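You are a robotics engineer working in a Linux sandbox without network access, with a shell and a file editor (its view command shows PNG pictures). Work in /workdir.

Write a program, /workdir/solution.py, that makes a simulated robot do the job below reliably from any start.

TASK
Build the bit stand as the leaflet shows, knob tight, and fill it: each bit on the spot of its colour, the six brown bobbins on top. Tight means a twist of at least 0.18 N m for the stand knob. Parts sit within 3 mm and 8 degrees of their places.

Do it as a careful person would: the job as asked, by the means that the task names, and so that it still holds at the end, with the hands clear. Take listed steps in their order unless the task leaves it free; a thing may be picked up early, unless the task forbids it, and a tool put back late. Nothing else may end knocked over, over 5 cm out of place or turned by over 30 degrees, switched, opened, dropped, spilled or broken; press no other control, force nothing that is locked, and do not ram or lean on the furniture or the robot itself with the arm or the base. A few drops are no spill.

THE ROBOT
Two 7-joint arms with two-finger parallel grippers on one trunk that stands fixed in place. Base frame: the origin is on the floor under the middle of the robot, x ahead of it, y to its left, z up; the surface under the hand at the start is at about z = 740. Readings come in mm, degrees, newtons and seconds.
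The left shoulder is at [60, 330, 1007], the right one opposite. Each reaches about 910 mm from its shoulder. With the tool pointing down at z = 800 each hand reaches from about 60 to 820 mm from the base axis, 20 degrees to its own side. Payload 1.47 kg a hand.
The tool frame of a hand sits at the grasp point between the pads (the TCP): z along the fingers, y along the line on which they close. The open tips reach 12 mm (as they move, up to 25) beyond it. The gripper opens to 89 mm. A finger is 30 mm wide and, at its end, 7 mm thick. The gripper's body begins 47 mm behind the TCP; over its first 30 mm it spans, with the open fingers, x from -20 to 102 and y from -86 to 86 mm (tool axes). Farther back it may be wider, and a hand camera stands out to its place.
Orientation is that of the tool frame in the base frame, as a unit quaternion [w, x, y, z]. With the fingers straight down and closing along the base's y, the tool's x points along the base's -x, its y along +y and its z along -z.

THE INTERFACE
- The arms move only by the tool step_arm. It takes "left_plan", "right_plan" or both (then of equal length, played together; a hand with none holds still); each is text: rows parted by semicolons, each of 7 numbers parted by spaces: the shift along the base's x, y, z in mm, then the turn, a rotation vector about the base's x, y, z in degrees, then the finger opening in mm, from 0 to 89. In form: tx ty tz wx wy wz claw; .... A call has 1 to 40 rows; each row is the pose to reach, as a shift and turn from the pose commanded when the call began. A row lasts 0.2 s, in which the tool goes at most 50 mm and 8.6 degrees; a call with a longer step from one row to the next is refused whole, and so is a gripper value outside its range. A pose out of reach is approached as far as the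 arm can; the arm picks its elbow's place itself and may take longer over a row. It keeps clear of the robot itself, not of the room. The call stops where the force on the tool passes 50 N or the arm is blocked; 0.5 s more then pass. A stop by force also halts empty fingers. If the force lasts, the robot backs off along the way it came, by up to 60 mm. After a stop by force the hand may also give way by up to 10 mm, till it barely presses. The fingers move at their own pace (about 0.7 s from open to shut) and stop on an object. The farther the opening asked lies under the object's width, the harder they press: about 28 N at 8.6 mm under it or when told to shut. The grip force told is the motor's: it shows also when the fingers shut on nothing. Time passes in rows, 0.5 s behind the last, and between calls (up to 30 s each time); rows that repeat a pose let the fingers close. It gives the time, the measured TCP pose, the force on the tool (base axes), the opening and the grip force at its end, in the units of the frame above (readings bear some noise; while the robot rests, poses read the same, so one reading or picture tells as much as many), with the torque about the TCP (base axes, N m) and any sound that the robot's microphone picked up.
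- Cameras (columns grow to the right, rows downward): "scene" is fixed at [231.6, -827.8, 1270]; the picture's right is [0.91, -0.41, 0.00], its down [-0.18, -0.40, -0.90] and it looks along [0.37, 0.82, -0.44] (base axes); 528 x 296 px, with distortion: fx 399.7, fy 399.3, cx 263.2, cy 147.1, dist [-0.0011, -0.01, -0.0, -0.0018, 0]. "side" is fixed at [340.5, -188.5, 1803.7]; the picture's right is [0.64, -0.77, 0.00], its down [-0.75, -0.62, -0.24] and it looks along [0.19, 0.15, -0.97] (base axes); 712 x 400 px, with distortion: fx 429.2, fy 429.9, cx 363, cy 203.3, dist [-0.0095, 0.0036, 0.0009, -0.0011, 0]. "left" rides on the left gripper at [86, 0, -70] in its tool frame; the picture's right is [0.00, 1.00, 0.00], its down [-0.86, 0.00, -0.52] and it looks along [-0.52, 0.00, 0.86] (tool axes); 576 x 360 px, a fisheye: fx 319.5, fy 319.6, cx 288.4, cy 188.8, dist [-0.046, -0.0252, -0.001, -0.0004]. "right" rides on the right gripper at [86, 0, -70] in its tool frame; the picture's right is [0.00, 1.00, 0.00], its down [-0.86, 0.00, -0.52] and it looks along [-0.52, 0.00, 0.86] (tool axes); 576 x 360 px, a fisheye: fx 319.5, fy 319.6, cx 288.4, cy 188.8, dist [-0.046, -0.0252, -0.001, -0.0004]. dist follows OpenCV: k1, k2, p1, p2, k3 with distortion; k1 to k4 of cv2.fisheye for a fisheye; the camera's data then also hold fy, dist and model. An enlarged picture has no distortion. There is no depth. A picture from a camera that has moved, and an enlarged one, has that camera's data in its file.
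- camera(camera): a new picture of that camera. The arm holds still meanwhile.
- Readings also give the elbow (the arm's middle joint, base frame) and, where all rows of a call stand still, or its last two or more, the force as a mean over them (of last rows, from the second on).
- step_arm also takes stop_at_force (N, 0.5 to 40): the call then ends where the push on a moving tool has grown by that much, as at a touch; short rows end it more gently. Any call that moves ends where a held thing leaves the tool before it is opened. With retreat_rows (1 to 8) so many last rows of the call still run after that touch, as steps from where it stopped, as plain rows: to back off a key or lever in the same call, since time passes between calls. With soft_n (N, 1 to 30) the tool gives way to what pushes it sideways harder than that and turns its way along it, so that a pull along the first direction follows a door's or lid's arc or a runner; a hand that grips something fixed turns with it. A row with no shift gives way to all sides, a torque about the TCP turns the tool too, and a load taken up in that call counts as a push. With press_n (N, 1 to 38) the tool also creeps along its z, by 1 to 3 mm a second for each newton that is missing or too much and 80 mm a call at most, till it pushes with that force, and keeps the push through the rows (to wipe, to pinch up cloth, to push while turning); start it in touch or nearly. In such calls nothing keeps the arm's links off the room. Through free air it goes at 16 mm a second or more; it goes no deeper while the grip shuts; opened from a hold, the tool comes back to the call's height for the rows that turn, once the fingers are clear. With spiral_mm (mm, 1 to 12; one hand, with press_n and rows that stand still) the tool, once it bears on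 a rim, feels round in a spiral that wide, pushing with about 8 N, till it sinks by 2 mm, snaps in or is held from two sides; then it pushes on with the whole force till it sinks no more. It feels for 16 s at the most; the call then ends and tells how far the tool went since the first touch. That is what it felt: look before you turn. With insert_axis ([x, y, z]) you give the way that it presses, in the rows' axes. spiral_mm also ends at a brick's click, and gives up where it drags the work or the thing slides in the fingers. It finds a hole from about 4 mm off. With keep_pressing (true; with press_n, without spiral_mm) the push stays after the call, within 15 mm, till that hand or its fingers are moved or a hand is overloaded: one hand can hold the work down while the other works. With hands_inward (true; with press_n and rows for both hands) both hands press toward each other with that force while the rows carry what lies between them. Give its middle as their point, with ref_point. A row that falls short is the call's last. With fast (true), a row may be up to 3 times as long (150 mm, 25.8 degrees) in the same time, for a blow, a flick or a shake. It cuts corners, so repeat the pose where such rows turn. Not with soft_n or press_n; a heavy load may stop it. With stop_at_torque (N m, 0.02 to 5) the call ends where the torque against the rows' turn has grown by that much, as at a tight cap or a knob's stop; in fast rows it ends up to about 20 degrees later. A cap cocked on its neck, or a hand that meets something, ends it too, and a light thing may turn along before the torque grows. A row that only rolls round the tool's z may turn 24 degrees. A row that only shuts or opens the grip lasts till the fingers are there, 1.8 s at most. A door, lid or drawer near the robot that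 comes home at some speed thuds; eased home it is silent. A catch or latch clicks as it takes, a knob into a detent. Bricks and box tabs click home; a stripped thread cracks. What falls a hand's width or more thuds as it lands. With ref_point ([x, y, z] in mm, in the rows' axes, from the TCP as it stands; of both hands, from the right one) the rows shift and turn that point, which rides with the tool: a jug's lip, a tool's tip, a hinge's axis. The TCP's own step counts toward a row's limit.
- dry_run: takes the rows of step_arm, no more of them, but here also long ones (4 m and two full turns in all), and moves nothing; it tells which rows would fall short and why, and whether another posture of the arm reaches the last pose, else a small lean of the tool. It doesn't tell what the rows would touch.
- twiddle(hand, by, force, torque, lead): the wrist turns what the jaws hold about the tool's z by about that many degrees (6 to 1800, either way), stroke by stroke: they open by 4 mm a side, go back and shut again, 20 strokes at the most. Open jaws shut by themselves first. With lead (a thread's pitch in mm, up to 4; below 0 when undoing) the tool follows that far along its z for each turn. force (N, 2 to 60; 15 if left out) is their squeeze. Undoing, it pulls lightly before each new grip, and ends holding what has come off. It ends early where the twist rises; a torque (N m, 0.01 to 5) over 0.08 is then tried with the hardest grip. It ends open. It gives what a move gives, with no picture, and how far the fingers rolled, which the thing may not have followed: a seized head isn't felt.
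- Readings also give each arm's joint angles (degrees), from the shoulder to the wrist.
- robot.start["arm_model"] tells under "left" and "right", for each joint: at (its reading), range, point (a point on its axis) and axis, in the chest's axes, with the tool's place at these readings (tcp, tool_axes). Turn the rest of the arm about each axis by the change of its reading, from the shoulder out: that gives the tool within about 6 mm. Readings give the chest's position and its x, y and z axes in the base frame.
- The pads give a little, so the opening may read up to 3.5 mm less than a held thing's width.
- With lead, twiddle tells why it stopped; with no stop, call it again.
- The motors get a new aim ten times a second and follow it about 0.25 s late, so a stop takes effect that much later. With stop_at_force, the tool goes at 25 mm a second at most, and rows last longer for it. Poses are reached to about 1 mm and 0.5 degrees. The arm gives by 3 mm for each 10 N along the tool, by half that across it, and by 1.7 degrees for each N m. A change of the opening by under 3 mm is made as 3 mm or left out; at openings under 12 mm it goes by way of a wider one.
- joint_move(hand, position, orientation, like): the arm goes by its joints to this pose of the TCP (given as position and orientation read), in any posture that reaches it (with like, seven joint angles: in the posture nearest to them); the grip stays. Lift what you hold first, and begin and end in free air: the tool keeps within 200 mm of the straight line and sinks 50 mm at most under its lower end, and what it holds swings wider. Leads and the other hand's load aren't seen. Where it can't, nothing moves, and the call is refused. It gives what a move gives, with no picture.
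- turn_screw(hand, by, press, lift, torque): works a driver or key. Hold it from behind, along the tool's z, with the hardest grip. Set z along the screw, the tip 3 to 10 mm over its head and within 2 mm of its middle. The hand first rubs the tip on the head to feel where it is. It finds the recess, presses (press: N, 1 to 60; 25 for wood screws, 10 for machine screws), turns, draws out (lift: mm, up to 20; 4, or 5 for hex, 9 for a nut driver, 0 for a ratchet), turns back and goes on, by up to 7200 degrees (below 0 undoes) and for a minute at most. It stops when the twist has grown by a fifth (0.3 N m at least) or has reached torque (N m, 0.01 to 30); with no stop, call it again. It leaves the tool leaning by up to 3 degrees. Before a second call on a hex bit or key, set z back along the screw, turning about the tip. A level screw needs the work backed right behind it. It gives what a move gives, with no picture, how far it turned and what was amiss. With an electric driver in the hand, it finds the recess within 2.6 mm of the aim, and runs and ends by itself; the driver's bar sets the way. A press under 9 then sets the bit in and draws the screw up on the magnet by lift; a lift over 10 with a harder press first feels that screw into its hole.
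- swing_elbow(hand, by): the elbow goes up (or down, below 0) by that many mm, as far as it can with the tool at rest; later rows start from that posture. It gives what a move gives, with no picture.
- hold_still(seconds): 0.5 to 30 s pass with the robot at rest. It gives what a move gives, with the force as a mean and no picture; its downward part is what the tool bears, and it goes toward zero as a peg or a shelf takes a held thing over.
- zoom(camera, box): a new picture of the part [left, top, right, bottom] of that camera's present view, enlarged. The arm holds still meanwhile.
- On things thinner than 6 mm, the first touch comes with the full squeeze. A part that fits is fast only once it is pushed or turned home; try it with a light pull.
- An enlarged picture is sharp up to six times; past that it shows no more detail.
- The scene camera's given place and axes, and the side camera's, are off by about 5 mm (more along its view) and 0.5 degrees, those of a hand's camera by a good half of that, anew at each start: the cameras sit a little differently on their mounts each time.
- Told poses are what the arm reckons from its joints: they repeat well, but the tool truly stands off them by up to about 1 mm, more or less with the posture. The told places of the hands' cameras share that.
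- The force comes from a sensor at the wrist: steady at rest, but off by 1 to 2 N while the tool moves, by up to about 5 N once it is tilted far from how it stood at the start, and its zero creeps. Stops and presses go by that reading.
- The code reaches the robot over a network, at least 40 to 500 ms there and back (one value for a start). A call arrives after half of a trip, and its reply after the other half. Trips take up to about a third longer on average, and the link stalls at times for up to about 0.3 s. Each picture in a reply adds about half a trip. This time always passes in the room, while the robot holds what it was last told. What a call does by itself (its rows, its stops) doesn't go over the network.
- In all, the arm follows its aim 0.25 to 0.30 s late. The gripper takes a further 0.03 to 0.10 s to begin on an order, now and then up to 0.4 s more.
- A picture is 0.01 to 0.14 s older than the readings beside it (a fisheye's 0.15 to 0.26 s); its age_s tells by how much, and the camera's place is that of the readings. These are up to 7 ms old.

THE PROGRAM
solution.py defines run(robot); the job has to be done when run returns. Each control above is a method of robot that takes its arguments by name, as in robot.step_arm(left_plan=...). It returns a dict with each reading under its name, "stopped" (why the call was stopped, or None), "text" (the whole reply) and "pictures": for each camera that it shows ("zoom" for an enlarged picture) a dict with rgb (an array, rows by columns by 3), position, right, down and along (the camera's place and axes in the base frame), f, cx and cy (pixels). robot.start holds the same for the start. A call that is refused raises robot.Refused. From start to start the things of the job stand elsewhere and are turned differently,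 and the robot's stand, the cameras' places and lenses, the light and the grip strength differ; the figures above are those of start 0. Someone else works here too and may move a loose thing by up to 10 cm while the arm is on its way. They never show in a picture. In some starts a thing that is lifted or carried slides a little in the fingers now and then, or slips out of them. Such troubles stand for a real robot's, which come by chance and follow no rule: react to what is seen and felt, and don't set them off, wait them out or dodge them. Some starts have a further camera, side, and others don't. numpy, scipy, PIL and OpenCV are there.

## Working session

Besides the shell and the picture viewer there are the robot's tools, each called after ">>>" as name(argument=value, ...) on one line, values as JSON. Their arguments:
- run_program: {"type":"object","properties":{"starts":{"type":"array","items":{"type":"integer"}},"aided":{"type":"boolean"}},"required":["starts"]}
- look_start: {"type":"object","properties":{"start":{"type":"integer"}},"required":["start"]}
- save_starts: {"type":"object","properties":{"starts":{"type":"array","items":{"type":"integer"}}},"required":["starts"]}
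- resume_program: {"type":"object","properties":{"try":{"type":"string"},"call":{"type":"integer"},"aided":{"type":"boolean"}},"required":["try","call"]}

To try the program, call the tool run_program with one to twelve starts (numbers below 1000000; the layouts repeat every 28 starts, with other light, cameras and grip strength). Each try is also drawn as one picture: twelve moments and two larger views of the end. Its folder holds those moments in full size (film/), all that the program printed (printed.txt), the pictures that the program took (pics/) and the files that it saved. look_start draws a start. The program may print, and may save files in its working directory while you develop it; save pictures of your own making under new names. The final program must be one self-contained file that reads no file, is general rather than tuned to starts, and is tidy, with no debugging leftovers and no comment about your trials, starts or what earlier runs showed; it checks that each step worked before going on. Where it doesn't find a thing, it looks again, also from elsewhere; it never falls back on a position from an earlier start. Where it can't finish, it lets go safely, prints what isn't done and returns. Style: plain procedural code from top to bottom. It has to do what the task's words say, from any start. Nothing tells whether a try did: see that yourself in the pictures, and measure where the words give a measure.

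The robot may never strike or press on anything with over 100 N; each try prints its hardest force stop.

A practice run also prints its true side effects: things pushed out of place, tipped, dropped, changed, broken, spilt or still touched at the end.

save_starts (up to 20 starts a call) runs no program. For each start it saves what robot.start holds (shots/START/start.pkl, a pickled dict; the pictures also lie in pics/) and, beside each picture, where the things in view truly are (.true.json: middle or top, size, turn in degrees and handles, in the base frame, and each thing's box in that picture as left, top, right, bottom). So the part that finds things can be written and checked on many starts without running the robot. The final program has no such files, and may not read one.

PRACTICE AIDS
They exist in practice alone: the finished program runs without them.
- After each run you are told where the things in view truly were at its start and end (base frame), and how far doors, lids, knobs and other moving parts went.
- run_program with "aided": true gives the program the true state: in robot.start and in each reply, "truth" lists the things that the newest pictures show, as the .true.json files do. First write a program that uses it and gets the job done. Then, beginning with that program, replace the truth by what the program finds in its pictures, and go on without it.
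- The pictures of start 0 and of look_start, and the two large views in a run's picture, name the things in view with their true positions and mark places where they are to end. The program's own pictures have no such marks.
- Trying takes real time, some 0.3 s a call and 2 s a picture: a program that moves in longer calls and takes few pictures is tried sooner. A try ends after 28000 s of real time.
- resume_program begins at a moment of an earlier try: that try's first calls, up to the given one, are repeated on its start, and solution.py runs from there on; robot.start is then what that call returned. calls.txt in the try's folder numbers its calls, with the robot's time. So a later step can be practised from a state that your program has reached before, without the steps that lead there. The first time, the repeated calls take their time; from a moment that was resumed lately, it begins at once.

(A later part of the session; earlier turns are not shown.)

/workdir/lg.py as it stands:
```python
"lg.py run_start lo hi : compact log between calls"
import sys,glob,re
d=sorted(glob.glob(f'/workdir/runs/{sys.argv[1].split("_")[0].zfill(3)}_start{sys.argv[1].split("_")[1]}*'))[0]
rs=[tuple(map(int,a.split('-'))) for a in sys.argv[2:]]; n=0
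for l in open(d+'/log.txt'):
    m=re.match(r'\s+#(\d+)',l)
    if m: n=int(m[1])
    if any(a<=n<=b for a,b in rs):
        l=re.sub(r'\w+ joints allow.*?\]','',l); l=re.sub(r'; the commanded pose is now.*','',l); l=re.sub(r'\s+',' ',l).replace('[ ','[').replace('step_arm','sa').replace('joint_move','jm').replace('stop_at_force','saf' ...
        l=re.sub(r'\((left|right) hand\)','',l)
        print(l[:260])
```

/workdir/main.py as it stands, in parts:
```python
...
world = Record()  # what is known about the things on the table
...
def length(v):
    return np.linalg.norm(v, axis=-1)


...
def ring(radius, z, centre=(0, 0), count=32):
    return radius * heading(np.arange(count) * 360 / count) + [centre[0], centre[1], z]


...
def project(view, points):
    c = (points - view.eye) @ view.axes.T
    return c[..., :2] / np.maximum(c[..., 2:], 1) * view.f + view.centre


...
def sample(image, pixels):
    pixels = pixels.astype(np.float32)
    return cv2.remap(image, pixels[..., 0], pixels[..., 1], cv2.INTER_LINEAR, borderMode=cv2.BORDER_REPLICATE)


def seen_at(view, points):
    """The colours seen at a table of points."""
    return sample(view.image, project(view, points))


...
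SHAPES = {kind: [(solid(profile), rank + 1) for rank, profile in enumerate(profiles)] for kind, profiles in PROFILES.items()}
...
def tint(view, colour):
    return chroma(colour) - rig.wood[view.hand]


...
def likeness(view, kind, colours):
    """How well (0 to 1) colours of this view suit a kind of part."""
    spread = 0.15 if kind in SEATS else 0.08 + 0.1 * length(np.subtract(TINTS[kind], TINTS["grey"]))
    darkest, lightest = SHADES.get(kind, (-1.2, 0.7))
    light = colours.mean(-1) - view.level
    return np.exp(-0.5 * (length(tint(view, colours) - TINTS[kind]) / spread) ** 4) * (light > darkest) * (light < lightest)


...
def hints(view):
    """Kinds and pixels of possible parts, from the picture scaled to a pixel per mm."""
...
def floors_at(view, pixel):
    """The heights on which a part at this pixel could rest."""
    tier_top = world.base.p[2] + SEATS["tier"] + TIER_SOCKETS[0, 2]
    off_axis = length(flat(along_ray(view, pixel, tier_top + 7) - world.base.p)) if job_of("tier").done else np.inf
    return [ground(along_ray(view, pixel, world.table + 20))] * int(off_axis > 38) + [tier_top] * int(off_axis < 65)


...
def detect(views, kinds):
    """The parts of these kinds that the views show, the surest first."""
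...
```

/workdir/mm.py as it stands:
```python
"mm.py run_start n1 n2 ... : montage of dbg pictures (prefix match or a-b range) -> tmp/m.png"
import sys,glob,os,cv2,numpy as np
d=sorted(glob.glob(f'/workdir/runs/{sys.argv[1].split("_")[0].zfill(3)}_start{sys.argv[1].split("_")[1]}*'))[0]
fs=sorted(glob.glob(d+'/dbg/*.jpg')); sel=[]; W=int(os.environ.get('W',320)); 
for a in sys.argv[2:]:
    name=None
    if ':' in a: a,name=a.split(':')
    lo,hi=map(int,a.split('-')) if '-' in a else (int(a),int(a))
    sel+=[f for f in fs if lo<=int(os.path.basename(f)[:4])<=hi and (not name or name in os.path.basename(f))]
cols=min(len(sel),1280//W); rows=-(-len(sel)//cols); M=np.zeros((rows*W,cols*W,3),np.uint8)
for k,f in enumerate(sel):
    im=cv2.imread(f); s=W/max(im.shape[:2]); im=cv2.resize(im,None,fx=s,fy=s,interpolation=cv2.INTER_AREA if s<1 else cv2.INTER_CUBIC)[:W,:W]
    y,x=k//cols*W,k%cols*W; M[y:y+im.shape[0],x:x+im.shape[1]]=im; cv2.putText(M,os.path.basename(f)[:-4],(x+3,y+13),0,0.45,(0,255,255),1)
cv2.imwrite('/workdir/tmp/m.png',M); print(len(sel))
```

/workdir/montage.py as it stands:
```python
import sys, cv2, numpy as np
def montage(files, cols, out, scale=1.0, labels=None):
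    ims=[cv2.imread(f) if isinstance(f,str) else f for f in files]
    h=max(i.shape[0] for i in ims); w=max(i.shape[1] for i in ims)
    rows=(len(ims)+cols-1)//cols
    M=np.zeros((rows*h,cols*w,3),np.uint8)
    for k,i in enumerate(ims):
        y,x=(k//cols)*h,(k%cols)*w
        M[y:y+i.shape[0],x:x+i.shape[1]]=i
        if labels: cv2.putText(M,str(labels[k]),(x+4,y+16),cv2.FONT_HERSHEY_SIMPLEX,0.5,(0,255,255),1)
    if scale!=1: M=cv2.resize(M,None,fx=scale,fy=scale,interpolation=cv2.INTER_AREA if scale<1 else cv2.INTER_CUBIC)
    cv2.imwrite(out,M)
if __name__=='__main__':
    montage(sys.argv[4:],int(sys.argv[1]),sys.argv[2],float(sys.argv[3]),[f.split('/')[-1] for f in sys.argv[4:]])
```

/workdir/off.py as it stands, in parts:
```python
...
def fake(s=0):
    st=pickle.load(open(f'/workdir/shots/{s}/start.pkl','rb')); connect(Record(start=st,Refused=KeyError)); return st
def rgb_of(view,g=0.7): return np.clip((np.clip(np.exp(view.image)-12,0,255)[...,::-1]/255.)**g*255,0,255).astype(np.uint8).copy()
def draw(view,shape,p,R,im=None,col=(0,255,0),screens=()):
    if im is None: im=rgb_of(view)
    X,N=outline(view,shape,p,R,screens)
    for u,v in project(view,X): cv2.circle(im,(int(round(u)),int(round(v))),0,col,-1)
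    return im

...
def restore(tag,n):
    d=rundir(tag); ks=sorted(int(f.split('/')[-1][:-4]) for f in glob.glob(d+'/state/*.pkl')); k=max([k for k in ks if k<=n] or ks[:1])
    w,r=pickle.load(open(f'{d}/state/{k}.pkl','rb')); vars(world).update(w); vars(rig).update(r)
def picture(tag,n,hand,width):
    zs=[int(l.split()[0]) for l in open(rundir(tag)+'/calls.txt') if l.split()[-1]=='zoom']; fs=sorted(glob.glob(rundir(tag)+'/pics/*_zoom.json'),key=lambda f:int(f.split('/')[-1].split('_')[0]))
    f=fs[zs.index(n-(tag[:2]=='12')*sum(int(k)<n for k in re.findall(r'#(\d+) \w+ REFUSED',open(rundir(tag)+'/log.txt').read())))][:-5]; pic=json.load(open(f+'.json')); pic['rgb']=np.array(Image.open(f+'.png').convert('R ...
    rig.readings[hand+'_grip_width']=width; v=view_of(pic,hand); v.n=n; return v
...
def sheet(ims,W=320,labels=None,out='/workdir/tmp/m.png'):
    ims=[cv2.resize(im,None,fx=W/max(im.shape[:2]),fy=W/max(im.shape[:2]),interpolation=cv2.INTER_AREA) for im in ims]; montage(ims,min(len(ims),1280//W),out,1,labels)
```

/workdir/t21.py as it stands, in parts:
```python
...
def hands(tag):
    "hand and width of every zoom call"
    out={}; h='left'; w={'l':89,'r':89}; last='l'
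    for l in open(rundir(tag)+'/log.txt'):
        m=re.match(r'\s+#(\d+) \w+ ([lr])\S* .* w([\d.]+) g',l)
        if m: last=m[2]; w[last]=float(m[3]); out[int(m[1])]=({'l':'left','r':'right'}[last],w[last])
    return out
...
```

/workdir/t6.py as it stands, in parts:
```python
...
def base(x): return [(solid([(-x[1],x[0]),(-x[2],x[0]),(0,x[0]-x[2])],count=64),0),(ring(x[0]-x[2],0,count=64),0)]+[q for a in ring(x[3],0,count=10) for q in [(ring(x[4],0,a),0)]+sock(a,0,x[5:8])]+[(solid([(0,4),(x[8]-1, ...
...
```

View /workdir/tmp/m.png

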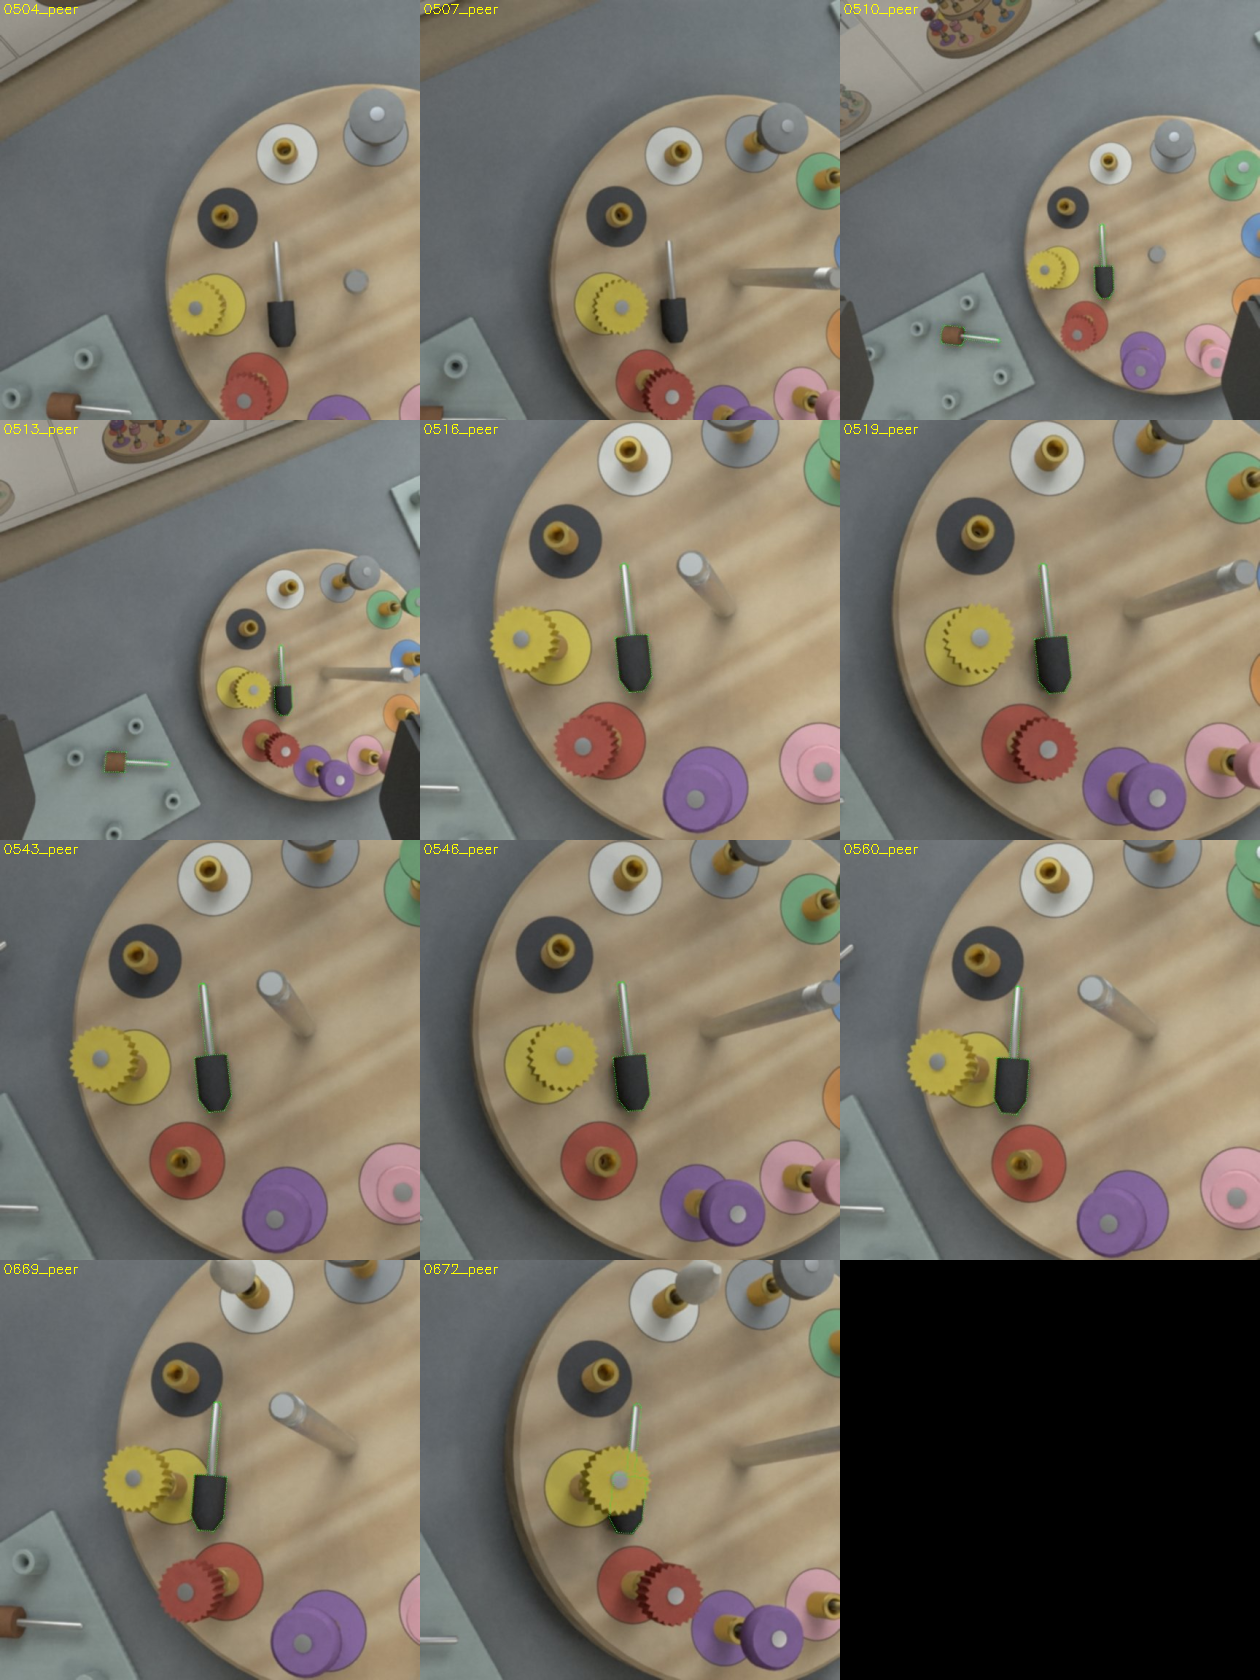

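```bash
cd /workdir; cat t42.py; for f in runs/0{18,19,20,21,22}_*/log.txt; do grep -H -A22 "plan_shifting.*station=-" $f | grep -E "plan_shifting.*station=-|^runs[^ ]*txt-[a-z]|grip <" | cut -c1-170; done | head -30; W=420 python mm.py 22_33 877-890:peer 1058-1075:peer
```

```text
from t41 import *
import sys
rng=np.random.default_rng(int(sys.argv[1])); tag=sys.argv[2]
fake(int(tag.split('_')[1])); restore(tag,800); world.parts=[]
for i in range(16):
    mode=i%4; kind=['brown','brown',rng.choice(LOWER_BITS[4:]),rng.choice(['spacer','knob'])][mode]
    js=world.jobs; idx=next(k for k,j in enumerate(js) if j.kind==kind)
    for k,j in enumerate(js): j.done=k<idx
    if kind=='brown':
        for k in rng.permutation(6)[:rng.integers(0,6)]: js[13+k].done=True
    world.parts=[]; O=obstacles()
    for _ in range(3000):
        r=rng.uniform(*[(15,42),(45,80),(10,80),(20,80)][mode]); floor=world.base.p[2]+(41.3 if mode==0 else 0); a=heading(rng.uniform(0,360))
        if kind in HEADS: a=unit(a+UP*(girth(kind)/2-1.45)/WAIST[kind]*rng.integers(0,2)*(girth(kind)>15))
        part=Record(kind=kind,p=at_height(world.base.p+r*heading(rng.uniform(0,360)),floor+depth_below(kind,a)),R=frame(a),trust=.9,score=.9)
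        own=placed(part,np.vstack(SKINS[kind])); near=O[(length(O-part.p)<60)&(O[:,2]>floor+.5)]
        if length(own[::2,None]-near).min()>1.8 and length(flat(own-world.base.p)).min()>(15 if kind in('brown','knob') and mode else 4): break
    else: continue
    world.parts=[part]; print(mode,kind,'r%.0f'%r,'tip r%.0f'%length(flat(lower_end(part)-world.base.p)),'az%.0f'%azimuth(part.p-world.base.p),sim(part),flush=True)
runs/018_start12/log.txt:   plan_shifting 1.3s [left, <kind=green p=[29.45  0.   10.5 ] R=[ 0.87  0.   -0.5 ] lean=-60 station=-19>, [736.76  47.95 776.4 ], z[ 0.12 -0.28
runs/018_start12/log.txt-      grip <kind=green p=[29.55 -0.07 10.63] R=[ 0.86 -0.   -0.51] lean=-60 station=-19 hand=left>
runs/018_start2/log.txt:   plan_shifting 1.5s [left, <kind=grey p=[33.  0. 17.] R=[1. 0. 0.] lean=-90 station=-27>, [659.26 -25.95 798.66], z[-0. -0. -1.]]
runs/018_start2/log.txt-grey bit: the hand met something beside the grey part
runs/020_start2/log.txt:   plan_shifting 1.5s [left, <kind=pink p=[27.45  0.    9.  ] R=[ 0.87  0.   -0.5 ] lean=-60 station=-19>, [689.7  111.44 779.01], z[ 0.12 -0.49 -
runs/020_start2/log.txt-pink bit: the part slipped out of the fingers
runs/021_start1/log.txt:   plan_shifting 1.8s [left, <kind=red p=[33.  0. 17.] R=[1. 0. 0.] lean=-90 station=-27>, [698.07 274.19 776.14], z[-0. -0. -1.]]
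runs/021_start1/log.txt-      grip <kind=red p=[32.69 -0.06 16.46] R=[1.   0.01 0.04] lean=-90 station=-27 hand=left>
runs/021_start11/log.txt:   plan_shifting 1.7s [left, <kind=white p=[-24.5    0.    -4.88] R=[-0.5   0.   -0.87] lean=30 station=-27>, [629.06 292.35 778.15], z[ 0.14  0.
runs/021_start11/log.txt-      grip <kind=white p=[-24.62  -1.05  -6.19] R=[-0.5   0.07 -0.86] lean=30 station=-27 hand=left>
runs/021_start13/log.txt:   plan_shifting 4.2s [left, <kind=grey p=[-29.38   0.     3.5 ] R=[-0.87  0.   -0.5 ] lean=60 station=-27>, [786.45 201.65 778.88], z[ 0.51 -0.0
runs/021_start13/log.txt-      grip <kind=grey p=[-24.05   1.74  -3.63] R=[-0.73 -0.02 -0.68] lean=60 station=-27 hand=left>
runs/021_start13/log.txt:   plan_shifting 1.1s [left, <kind=orange p=[-25.    0.   18.5] R=[-1.  0. -0.] lean=90 station=-19>, [738.8  152.26 775.98], z[ 0.02  0.03 -1.  
runs/021_start13/log.txt-      grip <kind=orange p=[-30.55   0.87  15.22] R=[-0.95  0.03 -0.32] lean=90 station=-19 hand=left>
runs/021_start13/log.txt:   plan_shifting 1.4s [left, <kind=white p=[-28.09   0.     1.91] R=[-0.71  0.   -0.71] lean=45 station=-27>, [669.04 312.28 782.  ], z[ 0.6   0.
runs/021_start13/log.txt-      grip <kind=white p=[-28.84  -0.79   0.79] R=[-0.7  -0.03 -0.71] lean=45 station=-27 hand=left>
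runs/021_start13/log.txt:   plan_shifting 1.5s [right, <kind=brown p=[36.  0. 20.] R=[1. 0. 0.] lean=-90 station=-27>, [ 681.61 -175.08  780.46], z[-0.  0. -1.]]
runs/021_start13/log.txt-      grip <kind=brown p=[36.1   0.1  19.89] R=[ 1.    0.   -0.01] lean=-90 station=-27 hand=right>
runs/021_start13/log.txt:   plan_shifting 1.4s [right, <kind=brown p=[33.  0. 20.] R=[1. 0. 0.] lean=-90 station=-27>, [ 652.93 -184.46  776.65], z[-0.01  0.   -1.  ]]
runs/021_start13/log.txt-      grip <kind=brown p=[32.48  0.01 18.98] R=[ 1.    0.   -0.01] lean=-90 station=-27 hand=right>
runs/021_start13/log.txt-brown bobbin: the part slipped out of the fingers
runs/021_start2/log.txt:   plan_shifting 1.2s [left, <kind=pink p=[27.45  0.    9.  ] R=[ 0.87  0.   -0.5 ] lean=-60 station=-19>, [689.37 111.33 778.64], z[ 0.12 -0.49 -
runs/021_start2/log.txt-      grip <kind=pink p=[27.41  0.02  9.27] R=[ 0.86 -0.   -0.51] lean=-60 station=-19 hand=left>
runs/021_start3/log.txt:   plan_shifting 0.7s [left, <kind=green p=[ 3.5   0.   37.45] R=[0.5  0.   0.87] lean=-150 station=-19>, [765.36 151.36 780.34], z[ 0.48  0.12 -0
runs/021_start3/log.txt:   plan_shifting 0.9s [left, <kind=green p=[28.09  0.   36.09] R=[0.71 0.   0.71] lean=-135 station=-27>, [757.29 158.83 785.3 ], z[ 0.04 -0.35 -0
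runs/021_start3/log.txt-      grip <kind=green p=[27.85 -0.04 36.76] R=[0.76 0.01 0.65] lean=-135 station=-27 hand=left>
runs/021_start3/log.txt:   plan_shifting 2.1s [left, <kind=black p=[36.  0. 20.] R=[1. 0. 0.] lean=-90 station=-27>, [616.07  81.68 780.18], z[ 0.01 -0.02 -1.  ]]
runs/021_start3/log.txt-      grip <kind=black p=[36.46 -0.05 20.36] R=[ 1.  0. -0.] lean=-90 station=-27 hand=left>
runs/021_start3/log.txt:   plan_shifting 1.0s [right, <kind=brown p=[33.  0. 21.] R=[1. 0. 0.] lean=-90 station=-27>, [ 757.09 -126.39  776.63], z[ 0.13 -0.03 -0.99]]
runs/021_start3/log.txt-      grip <kind=brown p=[33.25  0.16 21.45] R=[1. 0. 0.] lean=-90 station=-27 hand=right>
9
```

View /workdir/tmp/m.png

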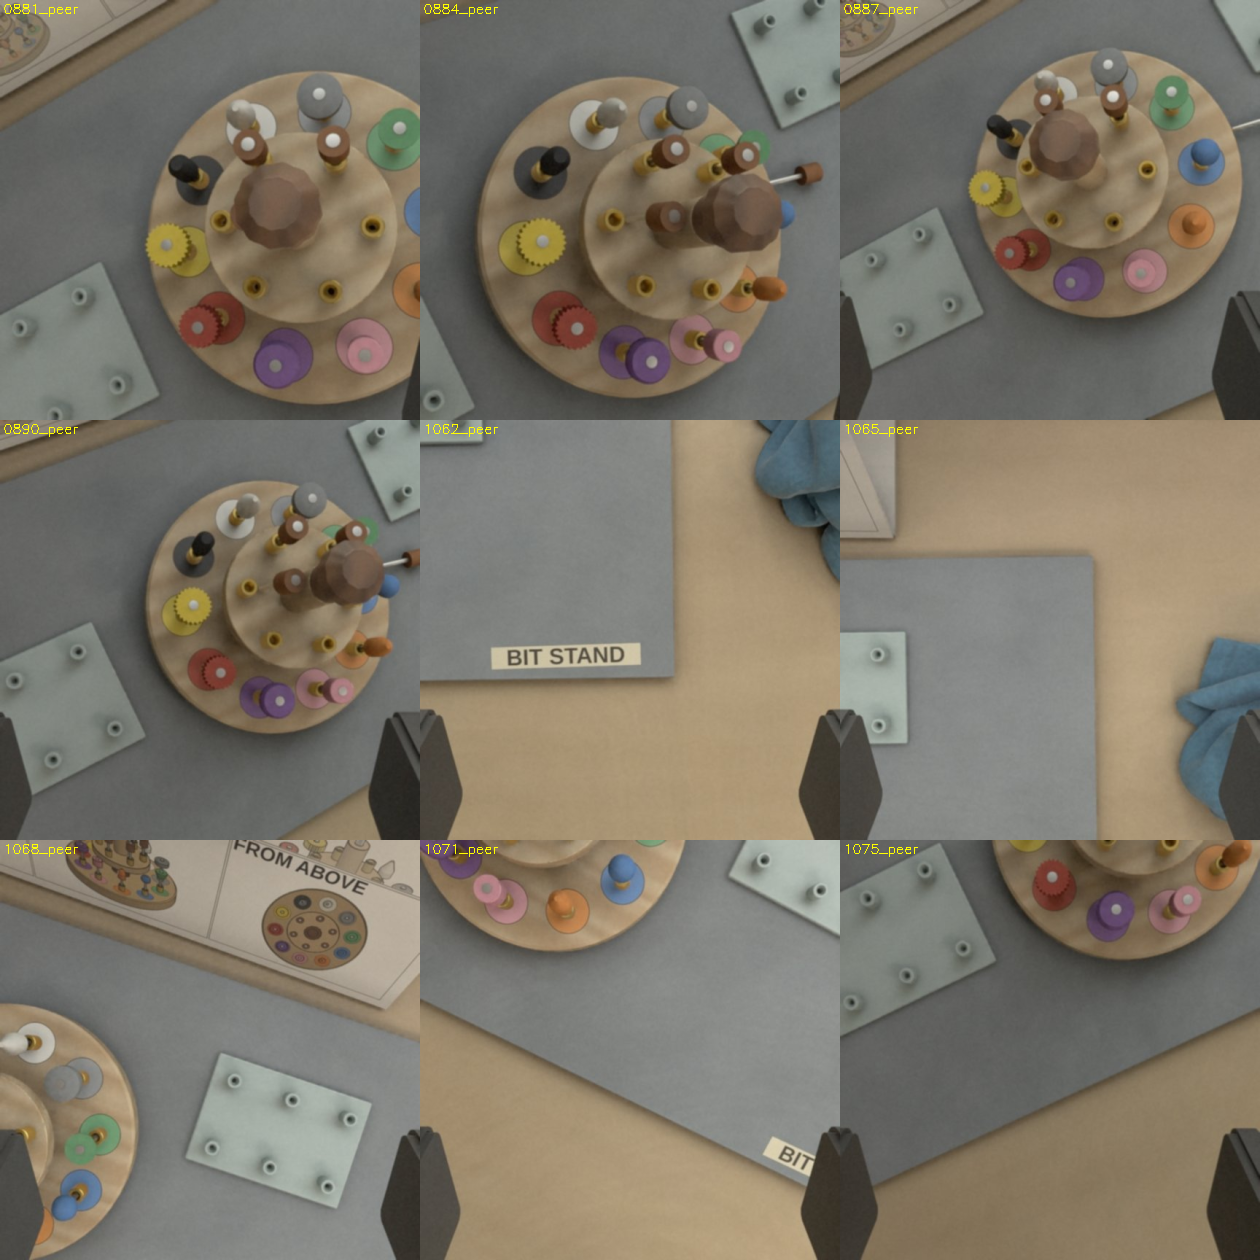

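```bash
cd /workdir; cat t41.py; python lg.py 22_33 870-900 1058-1220 | grep -E "stock|===|brown" | cut -c1-220; ls runs/022_start33/film
```

```text
"rescue planning on the real cases"
from off import *
def sim(part,verbose=True):
    pulled=[]; t=time.time(); world.doubt=0; world.snags=[]
    def lay(bit,grasp,job=None): job.done=False; pulled.append(f"{job.kind}({grasp[0][0]}{grasp[1].lean})")
    M.lay_aside=lay; was=[j for j in world.jobs if j.done]
    for i in range(8):
        g=plan_shifting(part,resting_places(part,HANDS))
        if g or not unseat_for(part): break
    res=(f'GRASP {g[0]} lean {g[1].lean} st {g[1].station} z{g[3][:,2]}' if g else 'shove' if plan_shove(part) else 'STUCK')
    back=[]
    for j in was:
        if not j.done:
            for k in world.jobs: 
                if k is not j and any(k is w for w in was): k.was=k.done; k.done=True
            m=max(best_fitting(h,j,grip_of(j.kind,l,(-9,0,17)),part)[0] for h in HANDS for l in FITTING_LEANS[j.kind]); back.append(round(float(m),1))
            for k in world.jobs: 
                if k is not j and any(k is w for w in was): k.done=k.was
    for j in was: j.done=True
    return f'{pulled} {res} back{back} {time.time()-t:.0f}s'
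if __name__=='__main__':
  for tag,n,kind in (('21_2',562,'white'),('21_3',1237,'brown')):
    fake(int(tag.split('_')[1])); restore(tag,n); part=[p for p in loose_parts() if p.kind==kind][0]; print(part.p-world.base.p,part.R[:,2])
    print(sim(part))
brown bobbin: the brown part is not in the fingers 
=== brown bobbin call 877 t1815 real 3427 cpu 88 
 seat brown None 
 stock 1.1s 
 stock 0.3s brown75@760,-219,756/-0.0 
 plan_fitting 0.4s <kind=brown p=[759.71 -218.86 755.93] R=[0.92 -0.38 -0.01] score=0.75> [[left], None] 
 plan_shifting 0.6s [right, <kind=brown p=[-11. 0. 20.] R=[0.87 0. 0.5 ] lean=-120 station=0>, [759.48 -218.78 778.75], z[0.45 -0.19 -0.87]] 
=== brown bobbin call 1058 t2165 real 3952 cpu 101 
 stock 3.2s 
 stock 0.9s 
 stock 2.2s 
brown bobbin: no loose brown part is in sight 
=== brown bobbin call 1113 t2247 real 4072 cpu 109 
 stock 3.0s brown56@648,3,818/-1.0 
 stock 1.4s 
 stock 0.6s 
 stock 1.2s brown63@637,-61,780/-0.8 
 stock 0.6s 
 stock 1.7s 
 stock 3.6s 
 stock 0.8s 
 stock 0.6s brown56@596,-10,820/-1.0 
 stock 1.3s 
 stock 1.0s 
brown bobbin: no loose brown part is in sight 
=== brown bobbin call 1218 t2412 real 4304 cpu 125 
00_0s.png
01_77s.png
02_161s.png
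03_338s.png
04_648s.png
05_887s.png
06_1220s.png
07_1544s.png
08_2118s.png
09_2894s.png
10_3213s.png
11_3610s.png
```

```bash
cd /workdir; python lg.py 22_33 1113-1220 | grep -B3 -E "stock" | cut -c1-100 | grep -B3 -A4 "brown" | head -40; W=320 python mm.py 22_33 940-945:sight 1130-1175:peer
```

```text
 #1131 jm l t2272 p[677.9 83.3 980.6] w88.4 g0.1 F[-0.9 -2.5 -0.9] M0.24 J[23 18 -2 104 1 27 -1] 
 #1134 jm l t2275 p[674.8 299.6 980.2] w88.4 g0.2 F[-0.5 -2.4 -1. ] M0.22 J[3 9 0 116 0 24 0] 
 #1137 jm l t2280 p[455.2 301.8 980.3] w88.4 g0.0 F[-0.7 -2.5 -1. ] M0.24 J[4 -35 0 159 0 25 0] 
 stock 3.0s brown56@648,3,818/-1.0 
 #1140 jm l t2287 p[580.9 -4.5 981.3] w88.4 g0.2 F[-0.7 -2.3 -1. ] M0.27 J[37 9 -3 117 -38 22 32] 
 #1143 jm l t2292 p[622.3 66.9 981.7] w88.4 g0.1 F[-0.9 -2.4 -1.1] M0.25 J[18 10 6 116 41 24 -35] 
 stock 1.4s 
 #1146 jm l t2297 p[528.7 46.6 981.1] w88.4 g0.0 F[-0.7 -2.2 -0.8] M0.25 J[32 -3 1 131 -43 23 38] 
--
 stock 0.6s 
 #1152 jm l t2306 p[574.7 22.5 981.1] w88.4 g0.0 F[-0.5 -2.5 -1. ] M0.28 J[41 6 -9 121 -42 22 36] 
 #1155 jm l t2310 p[612.5 99.6 981.3] w88.4 g0.0 F[-0.7 -2.4 -1.1] M0.25 J[20 6 2 121 43 23 -36] 
 stock 1.2s brown63@637,-61,780/-0.8 
 #1158 jm l t2315 p[449.9 495.1 1015.3] w88.4 g0.1 F[-0.4 -2.4 -1.2] M0.1 J[-29 -5 -7 116 25 79 64] 
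 #1159 jm r t2318 p[610.2 -118.6 980. ] w88.4 g0.0 F[0.3 -0.7 1.8] M0.05 J[13 4 7 123 36 21 -32] 
 #1162 jm r t2322 p[573.1 -40.8 980.3] w88.4 g0.0 F[-0.2 -0.7 1. ] M0.05 J[29 4 2 123 -37 22 33] 
 stock 0.6s 
--
 #1199 jm l t2382 p[450.4 495.6 1015.3] w88.4 g0.0 F[-0.6 -2.3 -1. ] M0.12 J[-30 -5 -6 116 25 79 64]
 #1200 jm r t2385 p[638.8 -94.8 980.5] w88.4 g0.1 F[0. -1.1 1.4] M0.06 J[13 11 8 116 33 22 -29] 
 #1203 jm r t2389 p[602.7 -20. 980.1] w88.4 g0.1 F[-0.4 -0.5 0.8] M0.04 J[39 10 -8 116 -32 21 28] 
 stock 0.6s brown56@596,-10,820/-1.0 
 #1206 jm r t2393 p[449.9 -494.9 1015.1] w88.4 g0.1 F[0.2 -0.7 1.3] M0.02 J[-31 -5 -5 116 25 79 63] 
 #1207 jm l t2396 p[531.1 -7.4 979.6] w88.4 g0.1 F[-0.6 -2.3 -0.5] M0.25 J[36 2 0 126 -38 19 32] 
 #1210 jm l t2400 p[568.8 51.1 980.5] w88.4 g0.0 F[-0.7 -2.2 -0.7] M0.22 J[25 3 3 125 40 20 -34] 
 stock 1.3s 
16
```

View /workdir/tmp/m.png

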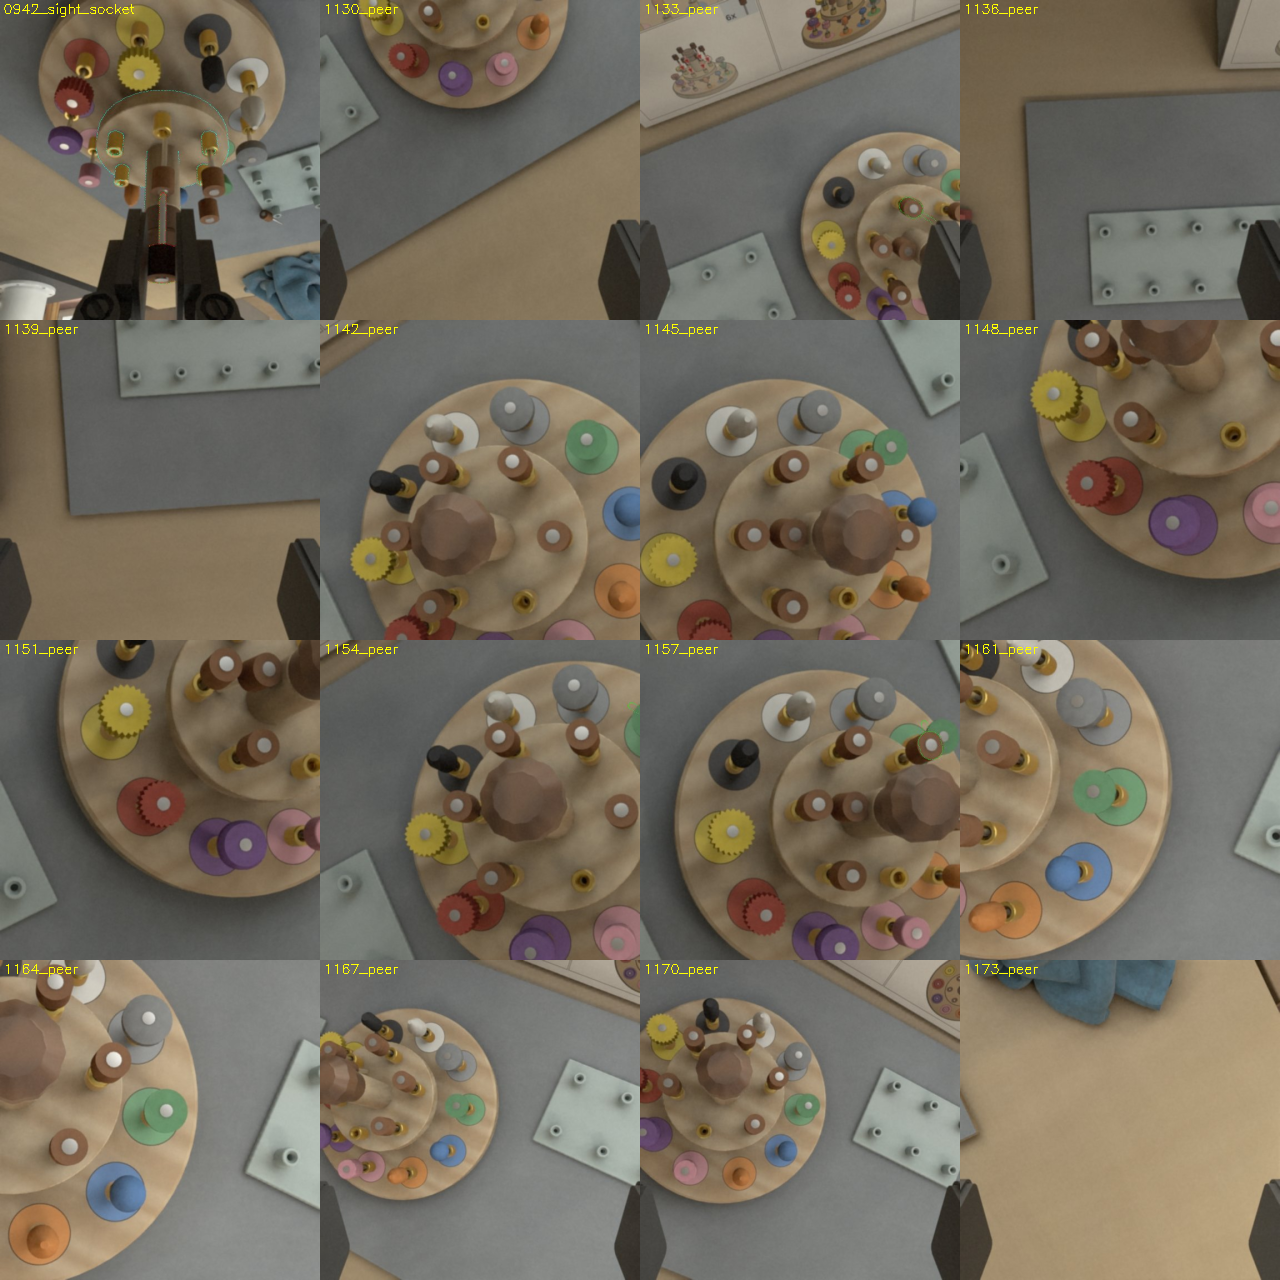

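```bash
cd /workdir; cat > t49.py <<'E'
from off import *
from t21 import hands
tag='22_33'; fake(33); H=hands(tag); ims=[]
for n in (884,890,1133,1145,1151,1157):
    restore(tag,n); v=picture(tag,n,*H[max(k for k in H if k<n)]); im=rgb_of(v)
    true=world.base.p+[0,17,77]; px=project(v,true)
    print(n,'hints',[(k,(p-px).round()) for k,p in hints(v) if length(p-px)<40],floors_at(v,px),'tint',tint(v,sample(v.image,px[None,None])), likeness(v,'brown',seen_at(v,(true+ring(4.5,5,count=8))[None])))
    for p in detect([v],{'brown'}): print('   ',p.p-world.base.p,p.R[:,2],round(p.score,2)); draw(v,SHAPES['brown'],p.p,p.R,im)
    cv2.circle(im,tuple(px.astype(int)),3,(0,0,255)); ims.append(im)
sheet(ims,420)
E
python t49.py
```

```text
884 hints [('brown', array([-16., -30.]))] [np.float64(811.9637078588776)] tint [[[ 0.11 -0.12]]] [[1.   0.71 0.5  0.34 0.59 0.53 0.33 0.95]]
    [ 16.22 -50.23  50.19] [-0.13 -0.53 -0.84] 0.8
    [ -14.85 -126.11  -13.6 ] [-0.18 -0.93 -0.32] 0.72
    [33.82  0.61 76.89] [0.01 0.05 1.  ] 0.7
    [ 12.43 -74.39  11.  ] [ 0.19 -0.89  0.41] 0.49
    [ 7.56  4.11 48.22] [-0.31 -0.94 -0.13] 0.48
890 hints [('brown', array([-14., -22.]))] [np.float64(811.9637078588776)] tint [[[ 0.08 -0.11]]] [[0.99 0.77 0.54 0.55 0.53 0.26 0.58 0.91]]
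    [ 20.89 -49.99  50.44] [ 0.1  -0.57 -0.82] 0.72
    [ 24.96 -88.92 -13.05] [-0.06 -0.42 -0.91] 0.64
    [10.26  5.84 50.9 ] [-0.13 -0.98  0.16] 0.51
    [ 42.43 -30.57   5.76] [-0.81  0.58  0.08] 0.46
    [ 36.95 -11.96  46.77] [ 0.12 -0.18 -0.98] 0.45
1133 hints [('brown', array([ -4., -33.])), ('brown', array([ 11., -18.])), ('spacer', array([ -1., -22.])), ('knob', array([ -1., -22.]))] [np.float64(811.9637078588776)] tint [[[-0.   -0.02]]] [[0.97 0.02 0.01 0.   0.   0.   0.   0.93]]
    [-31.2   25.38  49.51] [-0.43  0.02 -0.9 ] 0.79
    [27.99 -6.83 47.63] [ 0.22  0.1  -0.97] 0.56
    [10.88 26.19 47.15] [-0.09  0.06 -0.99] 0.46
1145 hints [] [np.float64(811.9637078588776)] tint [[[ 0.04 -0.03]]] [[0.99 0.02 0.16 0.14 0.04 0.12 0.38 0.98]]
    [ 16.22 -43.93  49.7 ] [-0.21 -0.36 -0.91] 0.76
    [34.23 -9.44 47.97] [-0.03 -0.13 -0.99] 0.7
    [14.82 24.72 47.65] [ 0.18  0.09 -0.98] 0.59
    [-22.83  24.67  47.52] [ 0.21  0.14 -0.97] 0.58
    [-23.35 -42.7   47.24] [-0.14 -0.04 -0.99] 0.5
1151 hints [] [np.float64(811.9637078588776)] tint [[[ 0.06 -0.12]]] [[0.99 1.   0.31 0.52 0.37 0.58 0.34 0.98]]
    [17.07 29.32 77.07] [-0.02  0.03  1.  ] 0.62
    [-16.47  29.24  76.74] [-0.01  0.04  1.  ] 0.61
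1157 hints [] [np.float64(811.9637078588776)] tint [[[ 0.08 -0.12]]] [[0.98 0.71 0.62 0.15 0.16 0.29 0.41 0.93]]
    [ 17.76 -48.4   49.99] [-0.13 -0.47 -0.87] 0.82
    [ 35.99 -13.57  49.9 ] [ 0.18 -0.38 -0.91] 0.76
    [-22.43  19.48  49.65] [-0.31 -0.21 -0.93] 0.72
    [17.29 29.4  76.9 ] [-0.   -0.01  1.  ] 0.65
    [ 16.53 -71.06   8.73] [-0.39 -0.4  -0.83] 0.63
```

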